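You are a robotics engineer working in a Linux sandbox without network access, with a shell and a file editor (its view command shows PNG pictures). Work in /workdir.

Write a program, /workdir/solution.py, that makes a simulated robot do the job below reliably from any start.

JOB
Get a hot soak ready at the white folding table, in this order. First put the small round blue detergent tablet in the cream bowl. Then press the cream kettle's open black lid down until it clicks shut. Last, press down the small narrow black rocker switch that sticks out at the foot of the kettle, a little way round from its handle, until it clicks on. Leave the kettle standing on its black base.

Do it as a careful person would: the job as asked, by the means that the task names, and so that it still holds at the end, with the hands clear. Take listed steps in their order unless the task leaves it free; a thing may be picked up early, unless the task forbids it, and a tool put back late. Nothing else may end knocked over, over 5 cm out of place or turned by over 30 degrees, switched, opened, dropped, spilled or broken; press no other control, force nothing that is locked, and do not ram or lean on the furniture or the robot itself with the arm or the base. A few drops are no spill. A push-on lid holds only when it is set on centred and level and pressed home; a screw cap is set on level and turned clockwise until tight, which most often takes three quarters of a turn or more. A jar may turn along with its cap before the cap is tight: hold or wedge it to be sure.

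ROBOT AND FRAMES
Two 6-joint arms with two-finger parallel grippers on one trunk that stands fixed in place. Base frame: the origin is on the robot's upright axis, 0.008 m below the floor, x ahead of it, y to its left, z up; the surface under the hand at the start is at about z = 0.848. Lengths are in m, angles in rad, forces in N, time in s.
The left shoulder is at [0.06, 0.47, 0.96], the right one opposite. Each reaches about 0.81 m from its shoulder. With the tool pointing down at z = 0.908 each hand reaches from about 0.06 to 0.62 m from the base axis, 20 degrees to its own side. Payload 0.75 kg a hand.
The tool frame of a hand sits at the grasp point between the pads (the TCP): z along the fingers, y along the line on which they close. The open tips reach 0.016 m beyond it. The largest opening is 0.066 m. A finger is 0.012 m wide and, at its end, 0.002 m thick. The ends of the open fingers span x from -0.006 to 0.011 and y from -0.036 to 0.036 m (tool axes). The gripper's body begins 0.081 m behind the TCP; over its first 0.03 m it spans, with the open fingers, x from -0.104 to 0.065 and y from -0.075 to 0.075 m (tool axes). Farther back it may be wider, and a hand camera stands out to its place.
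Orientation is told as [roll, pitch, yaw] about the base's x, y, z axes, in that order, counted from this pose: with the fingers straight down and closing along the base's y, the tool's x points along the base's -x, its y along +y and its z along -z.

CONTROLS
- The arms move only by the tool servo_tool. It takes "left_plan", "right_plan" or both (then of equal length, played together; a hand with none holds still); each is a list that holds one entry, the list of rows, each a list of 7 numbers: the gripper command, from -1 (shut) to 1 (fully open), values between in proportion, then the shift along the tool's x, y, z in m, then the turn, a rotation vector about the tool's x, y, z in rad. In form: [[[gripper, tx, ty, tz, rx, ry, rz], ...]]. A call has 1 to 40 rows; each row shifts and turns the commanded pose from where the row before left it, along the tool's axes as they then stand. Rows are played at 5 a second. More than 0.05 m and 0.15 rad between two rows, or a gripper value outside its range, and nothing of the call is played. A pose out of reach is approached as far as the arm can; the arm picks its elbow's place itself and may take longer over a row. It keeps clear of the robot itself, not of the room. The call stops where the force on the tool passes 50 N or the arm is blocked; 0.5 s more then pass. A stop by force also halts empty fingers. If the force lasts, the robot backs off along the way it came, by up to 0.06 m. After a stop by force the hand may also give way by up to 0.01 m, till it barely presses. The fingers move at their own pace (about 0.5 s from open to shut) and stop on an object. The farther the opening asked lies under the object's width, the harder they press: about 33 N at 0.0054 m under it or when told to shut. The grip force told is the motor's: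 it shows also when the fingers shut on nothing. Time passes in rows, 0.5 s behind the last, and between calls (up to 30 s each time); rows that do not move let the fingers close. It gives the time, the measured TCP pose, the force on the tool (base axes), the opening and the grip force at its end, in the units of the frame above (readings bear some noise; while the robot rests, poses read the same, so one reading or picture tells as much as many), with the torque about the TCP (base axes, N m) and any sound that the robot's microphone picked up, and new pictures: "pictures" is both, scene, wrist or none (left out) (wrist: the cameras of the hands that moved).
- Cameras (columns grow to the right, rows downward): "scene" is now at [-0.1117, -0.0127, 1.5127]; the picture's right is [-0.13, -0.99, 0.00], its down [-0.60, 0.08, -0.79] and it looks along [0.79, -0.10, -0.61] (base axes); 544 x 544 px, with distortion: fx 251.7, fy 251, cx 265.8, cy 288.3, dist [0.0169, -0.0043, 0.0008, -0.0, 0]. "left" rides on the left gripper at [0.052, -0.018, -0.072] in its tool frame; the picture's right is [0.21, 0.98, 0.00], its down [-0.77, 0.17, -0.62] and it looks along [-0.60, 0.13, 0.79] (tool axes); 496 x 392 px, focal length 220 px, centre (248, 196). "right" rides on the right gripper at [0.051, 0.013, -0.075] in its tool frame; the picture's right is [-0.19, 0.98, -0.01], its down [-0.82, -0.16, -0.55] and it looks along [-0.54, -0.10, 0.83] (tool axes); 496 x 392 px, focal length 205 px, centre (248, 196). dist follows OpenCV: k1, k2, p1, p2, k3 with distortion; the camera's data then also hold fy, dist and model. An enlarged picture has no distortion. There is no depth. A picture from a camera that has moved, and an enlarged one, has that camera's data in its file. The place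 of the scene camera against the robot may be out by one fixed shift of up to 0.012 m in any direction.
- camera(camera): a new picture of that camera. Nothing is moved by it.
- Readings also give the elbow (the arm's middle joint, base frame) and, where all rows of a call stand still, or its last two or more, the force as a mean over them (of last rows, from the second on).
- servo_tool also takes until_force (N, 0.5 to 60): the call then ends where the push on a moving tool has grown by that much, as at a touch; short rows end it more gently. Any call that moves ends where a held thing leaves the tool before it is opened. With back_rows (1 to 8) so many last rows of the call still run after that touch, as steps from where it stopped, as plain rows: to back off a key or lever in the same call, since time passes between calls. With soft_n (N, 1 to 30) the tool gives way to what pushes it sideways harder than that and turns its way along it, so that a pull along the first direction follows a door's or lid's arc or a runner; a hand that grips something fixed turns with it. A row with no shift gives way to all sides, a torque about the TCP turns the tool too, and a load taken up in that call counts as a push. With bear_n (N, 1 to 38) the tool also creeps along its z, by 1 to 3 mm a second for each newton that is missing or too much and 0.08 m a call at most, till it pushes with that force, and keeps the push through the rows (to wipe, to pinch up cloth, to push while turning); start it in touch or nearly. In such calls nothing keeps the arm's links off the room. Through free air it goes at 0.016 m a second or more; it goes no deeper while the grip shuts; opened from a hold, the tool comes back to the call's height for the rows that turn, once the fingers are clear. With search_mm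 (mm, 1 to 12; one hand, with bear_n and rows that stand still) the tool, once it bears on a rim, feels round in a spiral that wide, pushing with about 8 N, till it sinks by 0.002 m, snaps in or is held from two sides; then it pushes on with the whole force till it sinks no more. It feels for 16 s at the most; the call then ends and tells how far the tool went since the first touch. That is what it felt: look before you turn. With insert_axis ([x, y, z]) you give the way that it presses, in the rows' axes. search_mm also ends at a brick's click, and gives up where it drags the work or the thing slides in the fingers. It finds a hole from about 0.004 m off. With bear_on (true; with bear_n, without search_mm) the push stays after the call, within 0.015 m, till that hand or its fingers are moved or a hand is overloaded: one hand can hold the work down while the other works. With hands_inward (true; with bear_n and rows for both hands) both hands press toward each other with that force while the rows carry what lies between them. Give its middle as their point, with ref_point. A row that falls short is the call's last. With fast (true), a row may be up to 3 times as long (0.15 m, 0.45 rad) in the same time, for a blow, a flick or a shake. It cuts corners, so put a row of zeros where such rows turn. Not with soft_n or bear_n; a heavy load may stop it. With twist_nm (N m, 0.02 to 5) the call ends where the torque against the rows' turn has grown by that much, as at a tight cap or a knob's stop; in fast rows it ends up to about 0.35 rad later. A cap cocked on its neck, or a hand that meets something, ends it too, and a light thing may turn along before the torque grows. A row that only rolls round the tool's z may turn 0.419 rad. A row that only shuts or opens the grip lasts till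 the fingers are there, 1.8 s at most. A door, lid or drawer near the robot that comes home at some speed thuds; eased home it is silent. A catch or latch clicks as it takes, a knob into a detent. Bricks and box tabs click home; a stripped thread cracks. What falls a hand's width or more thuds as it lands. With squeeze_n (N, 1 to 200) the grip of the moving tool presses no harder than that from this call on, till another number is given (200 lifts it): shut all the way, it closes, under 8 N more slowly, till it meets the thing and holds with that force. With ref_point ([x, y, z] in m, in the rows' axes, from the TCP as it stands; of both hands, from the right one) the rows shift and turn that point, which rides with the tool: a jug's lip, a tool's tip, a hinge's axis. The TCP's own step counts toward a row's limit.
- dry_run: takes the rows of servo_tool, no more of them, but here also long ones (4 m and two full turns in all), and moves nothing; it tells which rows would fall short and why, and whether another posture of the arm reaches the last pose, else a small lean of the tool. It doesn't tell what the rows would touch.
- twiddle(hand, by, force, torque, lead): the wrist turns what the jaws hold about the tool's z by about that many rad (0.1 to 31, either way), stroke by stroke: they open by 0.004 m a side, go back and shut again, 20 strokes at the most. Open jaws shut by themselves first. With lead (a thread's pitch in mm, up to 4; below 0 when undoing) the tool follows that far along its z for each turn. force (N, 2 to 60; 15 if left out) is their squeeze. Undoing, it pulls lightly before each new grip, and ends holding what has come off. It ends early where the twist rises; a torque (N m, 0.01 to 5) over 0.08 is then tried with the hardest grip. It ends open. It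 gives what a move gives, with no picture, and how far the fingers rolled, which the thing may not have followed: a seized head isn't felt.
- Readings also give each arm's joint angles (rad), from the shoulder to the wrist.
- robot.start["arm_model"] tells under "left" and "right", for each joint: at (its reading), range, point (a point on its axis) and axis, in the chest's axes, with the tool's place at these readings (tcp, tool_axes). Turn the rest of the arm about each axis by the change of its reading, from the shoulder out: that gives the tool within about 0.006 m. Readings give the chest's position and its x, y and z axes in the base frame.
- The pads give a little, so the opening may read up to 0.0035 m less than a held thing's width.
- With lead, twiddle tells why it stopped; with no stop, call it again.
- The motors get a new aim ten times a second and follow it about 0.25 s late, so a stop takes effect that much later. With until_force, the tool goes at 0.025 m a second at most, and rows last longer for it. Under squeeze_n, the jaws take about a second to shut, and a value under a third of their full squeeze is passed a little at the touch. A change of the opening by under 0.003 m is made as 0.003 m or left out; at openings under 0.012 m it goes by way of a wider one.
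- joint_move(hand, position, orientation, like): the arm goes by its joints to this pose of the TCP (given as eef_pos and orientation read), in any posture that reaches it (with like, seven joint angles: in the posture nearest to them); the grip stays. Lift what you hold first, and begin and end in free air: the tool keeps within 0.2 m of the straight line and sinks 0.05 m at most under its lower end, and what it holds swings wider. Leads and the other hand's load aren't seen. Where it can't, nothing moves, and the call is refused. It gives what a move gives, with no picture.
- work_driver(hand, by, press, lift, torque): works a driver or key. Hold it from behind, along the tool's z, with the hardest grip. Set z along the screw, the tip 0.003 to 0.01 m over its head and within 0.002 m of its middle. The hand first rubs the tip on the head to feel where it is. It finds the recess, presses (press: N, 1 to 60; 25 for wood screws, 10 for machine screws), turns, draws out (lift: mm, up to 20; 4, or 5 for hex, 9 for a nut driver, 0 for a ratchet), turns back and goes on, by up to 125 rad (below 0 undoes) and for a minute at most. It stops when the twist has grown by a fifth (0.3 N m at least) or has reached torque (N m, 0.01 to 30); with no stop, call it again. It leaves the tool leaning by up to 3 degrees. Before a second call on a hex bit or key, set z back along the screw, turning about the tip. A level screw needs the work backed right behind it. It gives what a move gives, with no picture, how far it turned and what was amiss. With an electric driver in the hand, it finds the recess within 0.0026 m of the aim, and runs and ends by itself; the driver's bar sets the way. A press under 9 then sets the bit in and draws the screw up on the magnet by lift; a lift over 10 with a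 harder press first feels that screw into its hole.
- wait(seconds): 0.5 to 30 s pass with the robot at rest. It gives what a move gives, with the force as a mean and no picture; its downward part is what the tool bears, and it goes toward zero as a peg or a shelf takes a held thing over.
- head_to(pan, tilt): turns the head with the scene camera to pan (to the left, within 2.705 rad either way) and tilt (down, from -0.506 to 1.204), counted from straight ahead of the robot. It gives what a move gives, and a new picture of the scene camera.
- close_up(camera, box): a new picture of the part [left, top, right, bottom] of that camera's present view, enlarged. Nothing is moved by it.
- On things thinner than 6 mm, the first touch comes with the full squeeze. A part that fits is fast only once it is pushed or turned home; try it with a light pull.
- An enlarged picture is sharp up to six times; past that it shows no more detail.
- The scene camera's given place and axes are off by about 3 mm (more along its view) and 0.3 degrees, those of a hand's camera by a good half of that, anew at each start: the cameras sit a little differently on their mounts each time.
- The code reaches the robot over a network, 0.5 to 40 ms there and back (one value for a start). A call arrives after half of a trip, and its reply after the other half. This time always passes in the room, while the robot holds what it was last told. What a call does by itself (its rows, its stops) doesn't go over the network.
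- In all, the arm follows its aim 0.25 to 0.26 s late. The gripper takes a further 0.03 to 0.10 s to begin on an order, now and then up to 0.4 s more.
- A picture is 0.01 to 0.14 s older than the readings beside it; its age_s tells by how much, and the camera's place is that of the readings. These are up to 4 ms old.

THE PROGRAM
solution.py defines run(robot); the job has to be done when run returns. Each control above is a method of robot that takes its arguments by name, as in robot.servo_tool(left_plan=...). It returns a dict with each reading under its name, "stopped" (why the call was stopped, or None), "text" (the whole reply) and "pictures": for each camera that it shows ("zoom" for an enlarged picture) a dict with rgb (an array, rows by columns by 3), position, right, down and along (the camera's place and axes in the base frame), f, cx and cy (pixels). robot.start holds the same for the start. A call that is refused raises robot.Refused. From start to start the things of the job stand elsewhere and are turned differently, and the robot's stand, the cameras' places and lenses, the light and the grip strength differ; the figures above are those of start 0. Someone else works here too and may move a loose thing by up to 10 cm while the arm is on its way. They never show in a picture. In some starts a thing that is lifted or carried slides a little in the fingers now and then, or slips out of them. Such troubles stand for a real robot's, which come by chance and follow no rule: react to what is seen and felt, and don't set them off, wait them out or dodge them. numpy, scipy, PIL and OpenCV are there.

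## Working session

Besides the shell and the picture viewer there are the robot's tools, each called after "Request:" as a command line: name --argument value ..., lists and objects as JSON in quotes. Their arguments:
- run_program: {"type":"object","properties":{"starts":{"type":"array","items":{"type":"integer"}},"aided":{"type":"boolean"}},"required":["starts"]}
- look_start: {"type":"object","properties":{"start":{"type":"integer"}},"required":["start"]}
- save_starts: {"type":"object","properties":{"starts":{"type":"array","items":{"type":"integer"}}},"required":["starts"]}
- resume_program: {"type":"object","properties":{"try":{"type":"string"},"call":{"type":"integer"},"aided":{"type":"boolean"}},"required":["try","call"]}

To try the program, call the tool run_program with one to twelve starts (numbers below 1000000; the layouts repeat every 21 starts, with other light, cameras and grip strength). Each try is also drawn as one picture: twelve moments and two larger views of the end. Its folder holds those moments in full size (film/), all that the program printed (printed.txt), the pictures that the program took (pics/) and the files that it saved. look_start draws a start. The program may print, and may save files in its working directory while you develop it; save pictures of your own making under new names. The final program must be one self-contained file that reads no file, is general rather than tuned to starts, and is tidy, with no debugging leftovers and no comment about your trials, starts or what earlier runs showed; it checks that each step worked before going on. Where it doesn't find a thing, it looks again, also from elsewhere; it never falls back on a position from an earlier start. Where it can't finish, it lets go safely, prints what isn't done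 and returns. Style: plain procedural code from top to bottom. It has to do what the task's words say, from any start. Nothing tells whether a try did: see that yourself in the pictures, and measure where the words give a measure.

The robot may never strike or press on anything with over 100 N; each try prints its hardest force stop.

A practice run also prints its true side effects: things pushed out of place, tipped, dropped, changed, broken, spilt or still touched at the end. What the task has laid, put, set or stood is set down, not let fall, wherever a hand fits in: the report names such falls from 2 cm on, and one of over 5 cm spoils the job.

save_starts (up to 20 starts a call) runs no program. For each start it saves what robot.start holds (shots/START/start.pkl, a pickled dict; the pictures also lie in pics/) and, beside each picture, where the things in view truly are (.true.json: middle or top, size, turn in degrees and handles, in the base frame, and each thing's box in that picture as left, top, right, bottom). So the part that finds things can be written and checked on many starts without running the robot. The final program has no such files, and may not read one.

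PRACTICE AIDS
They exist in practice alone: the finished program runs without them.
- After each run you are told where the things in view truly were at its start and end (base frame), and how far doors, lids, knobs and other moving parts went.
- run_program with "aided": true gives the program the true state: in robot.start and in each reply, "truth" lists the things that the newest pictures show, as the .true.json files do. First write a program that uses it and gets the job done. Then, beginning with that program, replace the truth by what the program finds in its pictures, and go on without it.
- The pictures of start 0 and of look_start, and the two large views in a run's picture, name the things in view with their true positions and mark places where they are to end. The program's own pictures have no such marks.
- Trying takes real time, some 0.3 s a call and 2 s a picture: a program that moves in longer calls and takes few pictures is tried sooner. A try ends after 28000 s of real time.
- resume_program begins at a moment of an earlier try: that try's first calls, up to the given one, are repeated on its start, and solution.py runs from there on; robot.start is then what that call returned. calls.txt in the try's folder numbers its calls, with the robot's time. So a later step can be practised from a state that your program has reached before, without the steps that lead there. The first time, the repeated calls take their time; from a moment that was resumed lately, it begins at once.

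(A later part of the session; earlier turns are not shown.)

View /workdir/dev/m.png

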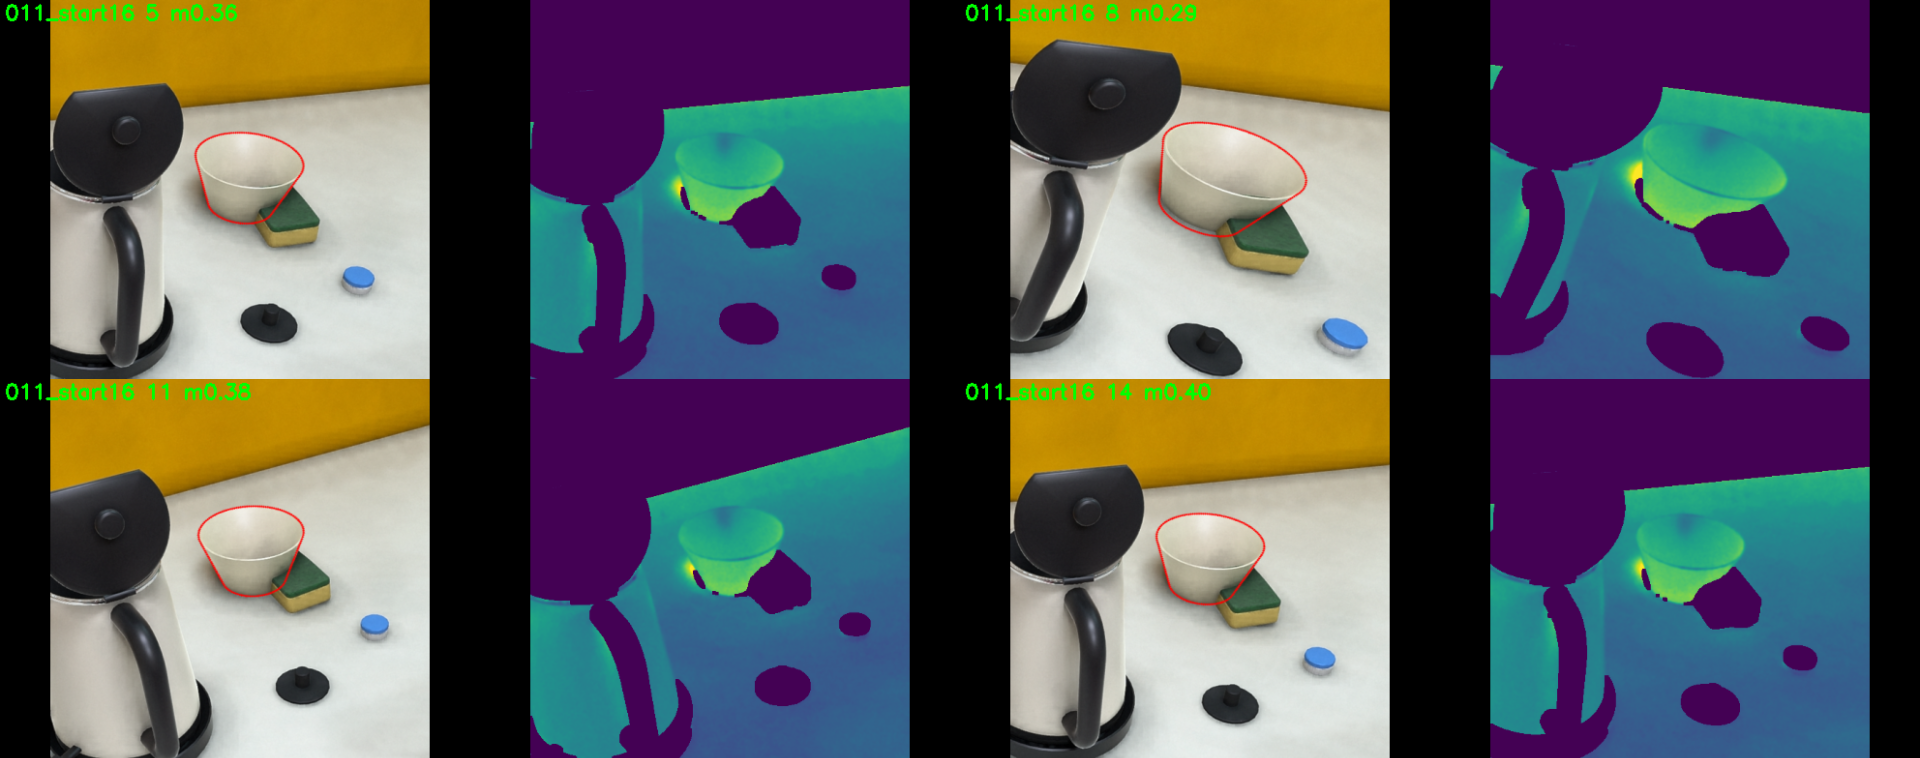

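```bash
cd /workdir && sed -n 1,520p dev/main.py
```

```text
"""Get a hot soak ready: tablet into the bowl, kettle lid shut, kettle switched on.

Things are found by fitting simple solid models to their outlines: first in the scene camera,
then in the camera of the working hand, which tells where they are from the real fingertips.
A thing is a dict of its "parts" (convex point sets, each with a tone of 1 or 0), the "colour"
that tone 1 stands for, and its "place": x, y, z of its foot, yaw, scale and stretch in height.
"""
import cv2
import numpy as np
from scipy.ndimage import map_coordinates
from scipy.optimize import least_squares
from scipy.spatial import cKDTree
from scipy.spatial.transform import Rotation

UP = np.array([0.0, 0.0, 1.0])
FINGERS_DOWN = np.diag([-1.0, 1.0, -1.0])
SHOULDER = {"left": np.array([0.06, 0.47, 0.96]), "right": np.array([0.06, -0.47, 0.96])}
REST_FROM_SHOULDER = np.array([0.24, 0.0, 0.2])
WRIST_REACH, EASY_REACH = 0.596, 0.578
BOWL_REACH = 0.655  # farther from the shoulder, the hand leans too much to get into the bowl
WRIST_TO_TCP = 0.2
FINGERTIP = np.array([0.0025, 0.0, 0.016])
FULL_OPENING = 0.066
JOINT_STIFFNESS = np.array([190.0, 320.0, 130.0])  # shoulder, elbow and wrist, N m per rad
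GRIP_FORCE, TOUCH_FORCE, HOLD_FORCE, PRESS_FORCE = 14, 11, 22, 47

WORK_AREA = ((0.15, 0.95), (-0.85, 0.85))
ROUGH_TABLE_HEIGHT = 0.84
HEAD_POSES = ((-0.15, 0.7), (-0.5, 0.75), (0.3, 0.7))

TABLET_RADIUS, TABLET_HEIGHT, TABLET_BLUE = 0.017, 0.017, 0.0085
BOWL_RADIUS, BOWL_FOOT, BOWL_HEIGHT, BOWL_FLOOR = 0.07, 0.044, 0.076, 0.004
BOWL_FLARE = np.arctan2(BOWL_RADIUS - BOWL_FOOT, BOWL_HEIGHT)
BOWL_GRIP = np.array([-0.065, 0.0, 0.066])

# The kettle's own frame: origin under its axis, x away from the handle.
LID_HINGE = np.array([-0.062, 0.0, 0.218])
LID_OPEN = np.radians(82)
LID_FRONT, LID_BACK = np.array([0.087, 0.026, 0.008]), np.array([0.042, 0.025, 0.008])
SWITCH_BEARING = np.radians(120)
SWITCH_TOP = np.array([0.115 * np.cos(SWITCH_BEARING), 0.115 * np.sin(SWITCH_BEARING), 0.043])


# ---------------------------------------------------------------- shapes

def turn(axes, angles):
    return Rotation.from_euler(axes, angles).as_matrix()


def ring(radius, height, count=48):
    angles = np.linspace(0, 2 * np.pi, count, endpoint=False)
    return np.c_[radius * np.cos(angles), radius * np.sin(angles), np.full(count, height)]


def cone(low_radius, low, high_radius, high, levels=2):
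    steps = np.linspace([low_radius, low], [high_radius, high], levels)
    return np.vstack([ring(radius, height) for radius, height in steps])


def block(xs, ys, zs):
    return np.array([[x, y, z] for x in xs for y in ys for z in zs])


def placed(points, place):
    size = place[4] * np.array([1.0, 1.0, place[5]])
    return (points * size) @ turn("z", place[3]).T + place[:3]


def apart(first, second):
    """The distance between two points as seen from above."""
    return np.linalg.norm(first[:2] - second[:2])


def tablet_parts(tipped):
    """The white and the blue layer, lying blue side up (0), on edge (pi / 2) or over (pi)."""
    half = TABLET_HEIGHT / 2
    white = cone(TABLET_RADIUS, -half, TABLET_RADIUS, half - TABLET_BLUE) @ turn("x", tipped).T
    blue = cone(TABLET_RADIUS, half - TABLET_BLUE, TABLET_RADIUS, half) @ turn("x", tipped).T
    foot = min(white[:, 2].min(), blue[:, 2].min()) * UP
    return [(white - foot, 0), (blue - foot, 1)]


def bowl_parts():
    return [(cone(BOWL_FOOT, 0, BOWL_RADIUS, BOWL_HEIGHT), 1)]


def kettle_parts(lid_angle):
    """Base, body, lid, the grip of the handle and the switch."""
    lid = cone(0.06, 0, 0.03, 0.008)
    lid[:, 0] = np.minimum(lid[:, 0], 0.044) + 0.0605
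    ball = 0.011 * np.vstack([ring(np.cos(a), np.sin(a), 12) for a in np.linspace(-1.3, 1.3, 6)])
    handle = np.vstack([ball + [-0.127, 0, 0.085], ball + [-0.1225, 0, 0.175]])
    switch = block((0.09, 0.1267), (-0.0105, 0.0105), (0.035, 0.0427))
    return [(cone(0.091, 0, 0.091, 0.0234), 1), (cone(0.0794, 0.0328, 0.061, 0.215), 0),
            (lid @ turn("y", -lid_angle).T + LID_HINGE, 1), (handle, 1),
            (switch @ turn("z", SWITCH_BEARING).T, 1)]


def switch_parts():
    """The kettle's foot with the switch. The base counts as unknown, as the kettle has play on it."""
    neck = block((0.079, 0.1), (-0.0047, 0.0047), (0.036, 0.0417))
    paddle = block((0.1, 0.127), (-0.0107, 0.0107), (0.035, 0.0427))
    return [(cone(0.098, 0, 0.098, 0.0234), np.nan), (cone(0.079, 0.0234, 0.079, 0.0328), 1),
            (cone(0.0794, 0.0328, 0.079, 0.06), 0),
            (neck @ turn("z", SWITCH_BEARING).T, 1), (paddle @ turn("z", SWITCH_BEARING).T, 1)]


def finger_shapes(opening):
    finger = np.vstack([block((-0.005, 0.011), (-0.002, 0.005), (0.018,)),
                        block((-0.024, 0.027), (-0.002, 0.017), (-0.036,)),
                        block((-0.022, 0.023), (-0.002, 0.021), (-0.055,))])
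    return [(finger + [0, opening / 2, 0]) * [1, side, 1] for side in (1, -1)]


# ---------------------------------------------------------------- pictures

def project(view, points):
    offset = points - view["position"]
    depth = np.maximum(offset @ view["along"], 0.005)
    x, y = offset @ view["right"] / depth, offset @ view["down"] / depth
    k1, k2, p1, p2, k3 = view.get("dist", np.zeros(5))
    r2 = np.minimum(x * x + y * y, 4.0)
    radial = 1 + r2 * (k1 + r2 * (k2 + r2 * k3))
    u = x * radial + 2 * p1 * x * y + p2 * (r2 + 2 * x * x)
    v = y * radial + 2 * p2 * x * y + p1 * (r2 + 2 * y * y)
    return np.stack([view["cx"] + view["f"] * u, view["cy"] + view.get("fy", view["f"]) * v], -1) - 0.5


def on_level(view, pixels, height):
    """Where the rays through these pixels meet a level plane."""
    lens = np.array([[view["f"], 0, view["cx"]], [0, view.get("fy", view["f"]), view["cy"]], [0, 0, 1]])
    flat = cv2.undistortPoints(np.reshape(pixels, (-1, 1, 2)) + 0.5, lens, view.get("dist"))[:, 0]
    rays = flat @ [view["right"], view["down"]] + view["along"]
    return view["position"] + rays * (height - view["position"][2]) / np.minimum(rays[:, 2:], -0.01)


def sample(image, pixels):
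    return map_coordinates(image, [pixels[..., 1], pixels[..., 0]], order=1, cval=np.nan)


def fill(image, pixels, value):
    hull = cv2.convexHull(np.clip(pixels, -2000, 2000).astype(np.float32))
    cv2.fillConvexPoly(image, np.round(hull * 8).astype(np.int32), value, shift=3)


def grown(mask, pixels):
    return cv2.dilate(mask.astype(np.uint8), np.ones((2 * pixels + 1,) * 2, np.uint8)) > 0


def analysed(picture):
    """The picture with maps of its colours, judged against the white of the table."""
    rgb = cv2.GaussianBlur(picture["rgb"].astype(np.float32), (0, 0), 0.8) + 6
    paleness = rgb.min(2)
    rgb /= np.median(rgb[paleness >= np.percentile(paleness, 80)], axis=0)
    red, green, blue = np.log(rgb).transpose(2, 0, 1)
    light = rgb.max(2)
    yellow = (red + green) / 2 - blue
    pale = (light > 0.45) & (np.abs(yellow - 0.1) < 0.3) & (np.abs(red - green) < 0.2)
    blueness = np.minimum(blue - red, 3 * (blue - green))
    return dict(picture, light=light, pale=pale,
                black=np.clip((0.6 - light) / 0.33, 0, 1),
                blue=np.clip((blueness - 0.15) / 0.45, 0, 1) * np.clip((light - 0.3) / 0.1, 0, 1),
                cream=np.where(grown(~pale, 2), np.nan, cv2.GaussianBlur(yellow, (0, 0), 0.8) / 0.08))


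def scene_view(job):
    return analysed(job["robot"].camera(camera="scene")["pictures"]["scene"])


def scene_close_up(job, view, centre, radius):
    size = np.array(view["light"].shape[::-1])
    half = max(int(radius * view["f"] / ((centre - view["position"]) @ view["along"])), size[0] // 12)
    middle = np.clip(project(view, centre), half, size - half).astype(int)
    box = np.r_[middle - half, middle + half].tolist()
    return analysed(job["robot"].close_up(camera="scene", box=box)["pictures"]["zoom"])


def hand_view(job, hand):
    view = analysed(job["robot"].camera(camera=hand)["pictures"][hand])
    view["tcp"], axes = read_pose(job, hand)
    view["fingers"] = [project(view, finger @ axes.T + view["tcp"])
                       for finger in finger_shapes(job["reading"][hand + "_width"])]
    return view


# ---------------------------------------------------------------- fitting models to pictures

def model_pixels(view, points, fit):
    """Pixels of a model's points. A fit is a place and the unread turn of the hand about its TCP."""
    pivot = view.get("tcp", view["position"])
    return project(view, (placed(points, fit) - pivot) @ Rotation.from_rotvec(fit[6:]).as_matrix() + pivot)


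def drawing(view, parts, fit):
    """The tones that the model would show; unknown behind the fingers."""
    image = np.zeros_like(view["light"])
    distances = [np.linalg.norm(placed(points.mean(0), fit) - view["position"]) for points, _ in parts]
    for index in np.argsort(distances)[::-1]:
        points, tone = parts[index]
        fill(image, model_pixels(view, points, fit), tone)
    for finger in view.get("fingers", []):
        fill(image, finger, np.nan)
    return image


def visible_edges(view, parts, fit):
    """Model points along the edges that show, with their normals in the picture toward tone 0."""
    points, normals = [], []
    for corners, _ in parts:
        pixels = model_pixels(view, corners, fit)
        loop = cv2.convexHull(pixels.astype(np.float32), returnPoints=False).ravel()
        loop = np.append(loop, loop[0])
        sides = np.diff(pixels[loop], axis=0)
        lengths = np.linalg.norm(sides, axis=1) + 1e-9
        along = np.interp(np.arange(0, lengths.sum() - 1, 3), np.r_[0, lengths.cumsum()], range(len(loop)))
        side, share = along.astype(int), along[:, None] % 1
        points.append(corners[loop[side]] * (1 - share) + corners[loop[side + 1]] * share)
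        normals.append(sides[side, ::-1] * [1, -1] / lengths[side, None])
    points, normals = np.vstack(points), np.vstack(normals)
    pixels, image = model_pixels(view, points, fit), drawing(view, parts, fit)
    step = sample(image, pixels - 2 * normals) - sample(image, pixels + 2 * normals)
    shown = np.abs(step) > 0.9
    return points[shown], normals[shown] * np.sign(step[shown, None])


def edge_strength(tones, pixels, normals, width):
    return np.nan_to_num(sample(tones, pixels - width * normals) - sample(tones, pixels + width * normals))


def misfit(change, view, guess, spread, points, targets, normals, slack):
    """Residuals of a fit, in which stray edges count for little, and of its way from the guess."""
    gaps = ((model_pixels(view, points, guess + change * spread) - targets) * normals).sum(1)
    return np.r_[0.5 * slack * np.sign(gaps) * np.sqrt(np.log1p((gaps / slack) ** 2)), change]


def fitted(view, thing, spread, search):
    """The thing moved onto its outline, which is looked for within so many pixels.

    spread tells how unsure each number of its place is; "match" is the share of the outline found.
    """
    tones, parts = view[thing["colour"]], thing["parts"]
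    guess = np.r_[thing["place"], 0, 0, 0]
    spread = np.r_[spread, [0.05 if "tcp" in view else 0] * 3]
    change = np.zeros(9)
    for stage, reach in enumerate((search, 10, 7, 5, 3, 3)):
        fit = guess + change * spread
        points, normals = visible_edges(view, parts, fit)
        if len(points) < 12:
            return dict(thing, match=0.0, fit=guess)
        pixels = model_pixels(view, points, fit)
        if stage == 0:
            shifts = np.mgrid[-reach:reach + 1:2, -reach:reach + 1:2].reshape(2, -1).T
            strength = edge_strength(tones, pixels + shifts[:, None], normals, 4)
            targets = pixels + shifts[np.clip(strength, -1, 1).sum(1).argmax()]
            found = np.ones(len(points), bool)
        else:
            offsets = np.arange(-reach, reach + 0.1, 0.25)[:, None]
            probes = pixels + offsets[:, None] * normals
            strength = sum(edge_strength(tones, probes, normals, width) for width in (1, 2)) / 2
            targets = pixels + offsets[(strength * (1 - 0.2 * (offsets / reach) ** 2)).argmax(0)] * normals
            found = strength.max(0) > 0.2
        change = least_squares(misfit, change, max_nfev=12, args=(
            view, guess, spread, points[found], targets[found], normals[found], reach / 3)).x
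    fit = guess + change * spread
    gaps = ((model_pixels(view, points, fit) - targets) * normals).sum(1)
    return dict(thing, place=fit[:6], fit=fit, eye=view["position"], match=np.mean(found & (np.abs(gaps) < 2)))


def overlap(view, thing, fit):
    """How well the model's tones cover those of the picture around it, from 0 to 1."""
    image = drawing(view, thing["parts"], fit)
    near = grown(image == 1, 25) & ~np.isnan(image)
    tones = view[thing["colour"]][near]
    return np.minimum(image[near], tones).sum() / max(np.maximum(image[near], tones).sum(), 1)


# ---------------------------------------------------------------- finding the things

def best_spot(view, tones, table, inside, outside):
    """The spot of the table where points inside a round thing best stand out from points outside.

    The x of these points runs away from the camera.
    """
    spots = block(np.arange(*WORK_AREA[0], 0.01), np.arange(*WORK_AREA[1], 0.01), [table])
    away = spots - view["position"]
    facing = turn("z", np.arctan2(away[:, 1:2], away[:, :1])).transpose(0, 2, 1)
    inner = sample(tones, project(view, inside @ facing + spots[:, None]))
    outer = sample(tones, project(view, outside @ facing + spots[:, None]))
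    level = np.nansum(outer, axis=1) / np.maximum(np.isfinite(outer).sum(1), 1)
    contrast = np.nan_to_num(np.clip(inner - level[:, None], -1, 1)).mean(1)
    on_table = sample(view["pale"].astype(np.float32), project(view, outside @ facing + spots[:, None]))
    return spots[np.argmax(contrast * np.nan_to_num(on_table).mean(1))]


def find_kettle(job, view):
    front = ring(1, 0, 16)[5:12]
    black = np.vstack([0.088 * front + 0.018 * UP, ring(0.025, 0.218, 4)])
    bright = np.vstack([0.115 * front, 0.072 * front + 0.1 * UP])
    spot = best_spot(view, view["black"], job["table"], black, bright)
    close = scene_close_up(job, view, spot + 0.15 * UP, 0.22)
    kettle = dict(parts=kettle_parts(0)[:2], colour="black", place=np.r_[spot, 0, 1, 1])
    kettle = fitted(close, kettle, [0.03, 0.03, 0, 0, 0.1, 0], 30)
    kettle["parts"] = kettle_parts(0)
    yaws = np.radians(np.arange(-180, 180, 4))
    scores = [overlap(close, kettle, kettle["fit"] + yaw * np.eye(9)[3]) for yaw in yaws]
    kettle["place"][3] = yaws[np.argmax(scores)]
    options = [fitted(close, dict(kettle, lid=angle, parts=kettle_parts(angle)), [0.02, 0.02, 0, 0.1, 0.05, 0.02], 4)
               for angle in (0, LID_OPEN / 3, LID_OPEN * 2 / 3, LID_OPEN)]
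    kettle = max(options, key=lambda option: option["match"])
    return kettle if kettle["match"] > 0.5 else None


def find_bowl(job, view):
    cream = view["cream"].copy()
    fill(cream, project(view, placed(cone(0.1, 0, 0.07, 0.22), job["kettle"]["place"])), np.nan)
    inside = np.vstack([ring(0.05, BOWL_HEIGHT, 12), ring(0.03, 0.045, 6), ring(0.03, 0.015, 6)])
    outside = np.vstack([np.roll(ring(0.1, BOWL_HEIGHT, 16), 4, axis=0)[:9], ring(0.08, 0, 16)[5:12]])
    spot = best_spot(view, cream, job["table"], inside, outside)
    close = scene_close_up(job, view, spot + 0.04 * UP, 0.22)
    bowl = dict(parts=bowl_parts(), colour="cream", place=np.r_[spot, 0, 1, 1])
    bowl = fitted(close, bowl, [0.03, 0.03, 0, 0, 0.08, 0.06], 30)
    return bowl if bowl["match"] > 0.4 else None


def blue_spot(view, table):
    """Where the blue patch on pale ground lies that is most like a tablet in size."""
    count, labels, stats, centres = cv2.connectedComponentsWithStats((view["blue"] > 0.4).astype(np.uint8))
    best, best_score = None, 0.0
    for label in range(1, count):
        spot = on_level(view, centres[label], table + 0.012)[0]
        ray = spot - view["position"]
        full_area = np.pi * (TABLET_RADIUS * view["f"]) ** 2 * np.linalg.norm(ray) / (ray @ view["along"]) ** 3
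        size = stats[label, cv2.CC_STAT_AREA] / full_area
        if not 0.04 < size < 3 or not all(low < at < high for at, (low, high) in zip(spot, WORK_AREA)):
            continue
        ground = view["pale"][grown(labels == label, 6) & ~grown(labels == label, 2)].mean()
        if ground > 0.35 and ground * min(size, 1 / size) > best_score:
            best, best_score = np.r_[spot[:2], table], ground * min(size, 1 / size)
    return best


def fit_tablet(view, spot, scale, spread):
    """The tablet at this spot, lying whichever way suits the picture best."""
    best, best_score = None, 0.45
    for tipped, yaw in [(0, 0), (np.pi, 0)] + [(np.pi / 2, yaw) for yaw in np.arange(12) * np.pi / 6]:
        tablet = dict(parts=tablet_parts(tipped), colour="blue", place=np.r_[spot, yaw, scale, 1],
                      on_edge=tipped == np.pi / 2)
        tablet = fitted(view, tablet, spread, 24)
        score = overlap(view, tablet, tablet["fit"])
        if score > best_score and tablet["match"] > 0.5:
            best, best_score = tablet, score
        if best_score > 0.85:
            break
    return best


def find_tablet(job, view):
    spot = blue_spot(view, job["table"])
    if spot is None:
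        return None
    return fit_tablet(scene_close_up(job, view, spot, 0.1), spot, 1, [0.02, 0.02, 0, 0.2, 0.1, 0.04])


def find_clutter(job, view):
    """Points on the low things of strong colour that lie about on the table."""
    other = (~view["pale"]).astype(np.uint8)
    other[grown(view["blue"] > 0.4, 2)] = 0
    for points, _ in job["kettle"]["parts"]:
        fill(other, project(view, placed(points, job["kettle"]["place"])), 1)
    count, labels, stats, _ = cv2.connectedComponentsWithStats(other)
    clutter = [np.zeros((0, 3))]
    for label in range(1, count):
        if stats[label, cv2.CC_STAT_AREA] >= 6:
            points = on_level(view, np.argwhere(labels == label)[:, ::-1], job["table"] + 0.018)
            if np.ptp(points, axis=0).max() < 0.2:
                clutter.append(points)
    return np.vstack(clutter)


def look_for(job, name, finder):
    """Find a thing with the scene camera; failing that, with the arms away and the head turned."""
    thing = finder(job, scene_view(job))
    for pan, tilt in HEAD_POSES[::-1]:
        if thing is None:
            for hand in SHOULDER:
                rest(job, hand)
            job["robot"].head_to(pan=pan, tilt=tilt)
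            thing = finder(job, scene_view(job))
    if thing is None:
        raise RuntimeError(f"the {name} is nowhere to be seen")
    job[name] = thing
    return thing


def rescaled(thing, table):
    """What the scene camera saw, moved along its line of sight onto a table of this height."""
    place, eye = thing["place"].copy(), thing["eye"]
    ratio = (eye[2] - table) / (eye[2] - place[2])
    place[:3] = eye + ratio * (place[:3] - eye)
    place[4] *= ratio
    return dict(thing, place=place)


def for_hand(job, thing):
    """Where a thing that the scene camera saw is expected by the arm's readings."""
    thing = rescaled(thing, job["table"])
    thing["place"][:2] += job["scene_offset"]
    return thing


def sight(job, hand, thing):
    """The thing as the hand's own camera sees it, or None where it isn't about there."""
    view = hand_view(job, hand)
    guesses = [dict(thing, place=thing["place"] + np.r_[depth * view["along"], 0, 0, 0]) for depth in (0, -0.012, 0.012)]
    fits = [fitted(view, guess, [0.012, 0.012, 0.008, 0.01, 0, 0], 50) for guess in guesses]
    seen = next(fit for fit in fits if fit["match"] > max(other["match"] for other in fits) - 0.05)
    near = np.linalg.norm(seen["place"][:3] - thing["place"][:3]) < 0.035
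    return seen if near and seen["match"] > 0.55 else None


def confirm(job, hand, name, finder):
    """A thing as seen from the hand that has come up to it, or None if it isn't there any more."""
    expected = for_hand(job, job[name])
    seen = sight(job, hand, expected)
    again = finder(job, scene_view(job))
    if again is None:
        return seen
    return (seen or expected) if apart(for_hand(job, again)["place"], expected["place"]) < 0.015 else None


def sight_tablet(job, hand, tablet):
    view = hand_view(job, hand)
    spot = blue_spot(view, tablet["place"][2])
    if spot is None:
        return None
    return fit_tablet(view, spot, tablet["place"][4], [0.05, 0.05, 0.02, 0.2, 0, 0])


# ---------------------------------------------------------------- choosing poses

def bearing(hand, point):
    return np.arctan2(point[1] - SHOULDER[hand][1], point[0] - SHOULDER[hand][0])


def nearest_hand(*points):
    return min(SHOULDER, key=lambda hand: max(np.linalg.norm(point - SHOULDER[hand]) for point in points))


def reaching_axes(hand, points, heading, least_lean=0.0, reach=WRIST_REACH):
    """Tool axes leaning toward the heading just enough to reach all these points, or None."""
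    for lean in np.arange(least_lean, np.radians(80), 0.01):
        axes = turn("yz", [-lean, heading]) @ FINGERS_DOWN
        wrists = np.array(points) - WRIST_TO_TCP * axes[:, 2]
        if np.linalg.norm(wrists - SHOULDER[hand], axis=1).max() < reach:
            return axes
    return None


def pressing_axes(hand, points):
    """Tool axes that lean clear of the kettle and, where possible, leave the elbow bent. Or None."""
    heading, lean = bearing(hand, points[-1]), np.radians(35)
    axes = reaching_axes(hand, points, heading, lean, EASY_REACH)
    return reaching_axes(hand, points, heading, lean) if axes is None else axes


def obstacles(job, with_bowl=True):
    """A search tree of points on everything that the hand has to keep off."""
    points = [job["clutter"] + np.r_[job["scene_offset"], 0], np.zeros((1, 3))]
    if "kettle" in job:
        lid = job["kettle"]["parts"][2][0]
        handle = block((-0.09, -0.115, -0.138), (-0.01, 0.01), np.arange(0.04, 0.21, 0.02))
        shape = np.vstack([cone(0.091, 0.02, 0.064, 0.22, 12), lid, handle, SWITCH_TOP])
        points.append(placed(shape, for_hand(job, job["kettle"])["place"]))
    if "bowl" in job and with_bowl:
        wall = cone(BOWL_FOOT, 0, BOWL_RADIUS, BOWL_HEIGHT, 12)
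        points.append(placed(wall, for_hand(job, job["bowl"])["place"]))
    return cKDTree(np.vstack(points))


def clearance(job, tree, hand, position, axes, opening):
    """The gap between the obstacles and the hand with its forearm, both taken as rows of balls."""
    lens, side = job["lens"][hand], opening / 2
    rods = [([0.02, lens[1], -0.083, 0.005], [*lens[:2], -0.08, 0.005]),
            ([*(lens + [0.003, 0, -0.004]), 0.012], [*(lens + [0.008, 0, -0.01]), 0.012]),
            ([0.018, -0.065, -0.093, 0.012], [0.018, 0.065, -0.093, 0.012]),
            ([-0.018, -0.065, -0.093, 0.012], [-0.018, 0.065, -0.093, 0.012]),
            ([-0.1, 0, -0.13, 0.03], [0, 0, -0.14, 0.035])]
    for sign in (1, -1):
        for edge in (0.018, -0.016):
            knuckle = [edge, sign * (side + 0.009), -0.04, 0.01]
            rods += [([0.0025 + edge / 5, sign * (side + 0.001), 0.014, 0.003], knuckle),
                     (knuckle, [0.7 * edge, sign * (side + 0.012), -0.08, 0.009])]
    balls = np.vstack([np.linspace(start, end, 7) for start, end in rods])
    wrist = position - WRIST_TO_TCP * axes[:, 2]
    forearm = np.linspace(wrist, (wrist + SHOULDER[hand]) / 2, 7)
    return min((tree.query(balls[:, :3] @ axes.T + position)[0] - balls[:, 3]).min(),
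               tree.query(forearm)[0].min() - 0.04)


def blend(start, end, share):
    """The pose this far from one pose to another."""
    swing = Rotation.from_matrix(start[1].T @ end[1]).as_rotvec()
    return start[0] + share * (end[0] - start[0]), start[1] @ Rotation.from_rotvec(share * swing).as_matrix()


def grasp_point(tablet, axes):
    """The TCP's place with the fingertips round the tablet, a little above the table."""
    height = 0.012 if tablet["on_edge"] else 0.006
    pads = FINGERTIP - [0, 0, 0.005]
    return tablet["place"][:3] + (height + 0.005) * UP - axes @ pads


def grasp_axes(job, hand, tablet, opening):
    """The way to hold the hand that keeps it farthest from the tablet's neighbours."""
    foot, tree = tablet["place"][:3], obstacles(job)
    swings = np.radians(np.arange(-90, 91, 15))
    if tablet["on_edge"]:
        swings = (tablet["place"][3] - bearing(hand, foot)) % (np.pi / 2) - np.array([0, np.pi / 2])
    best, best_score = None, -np.inf
    for swing in swings:
```

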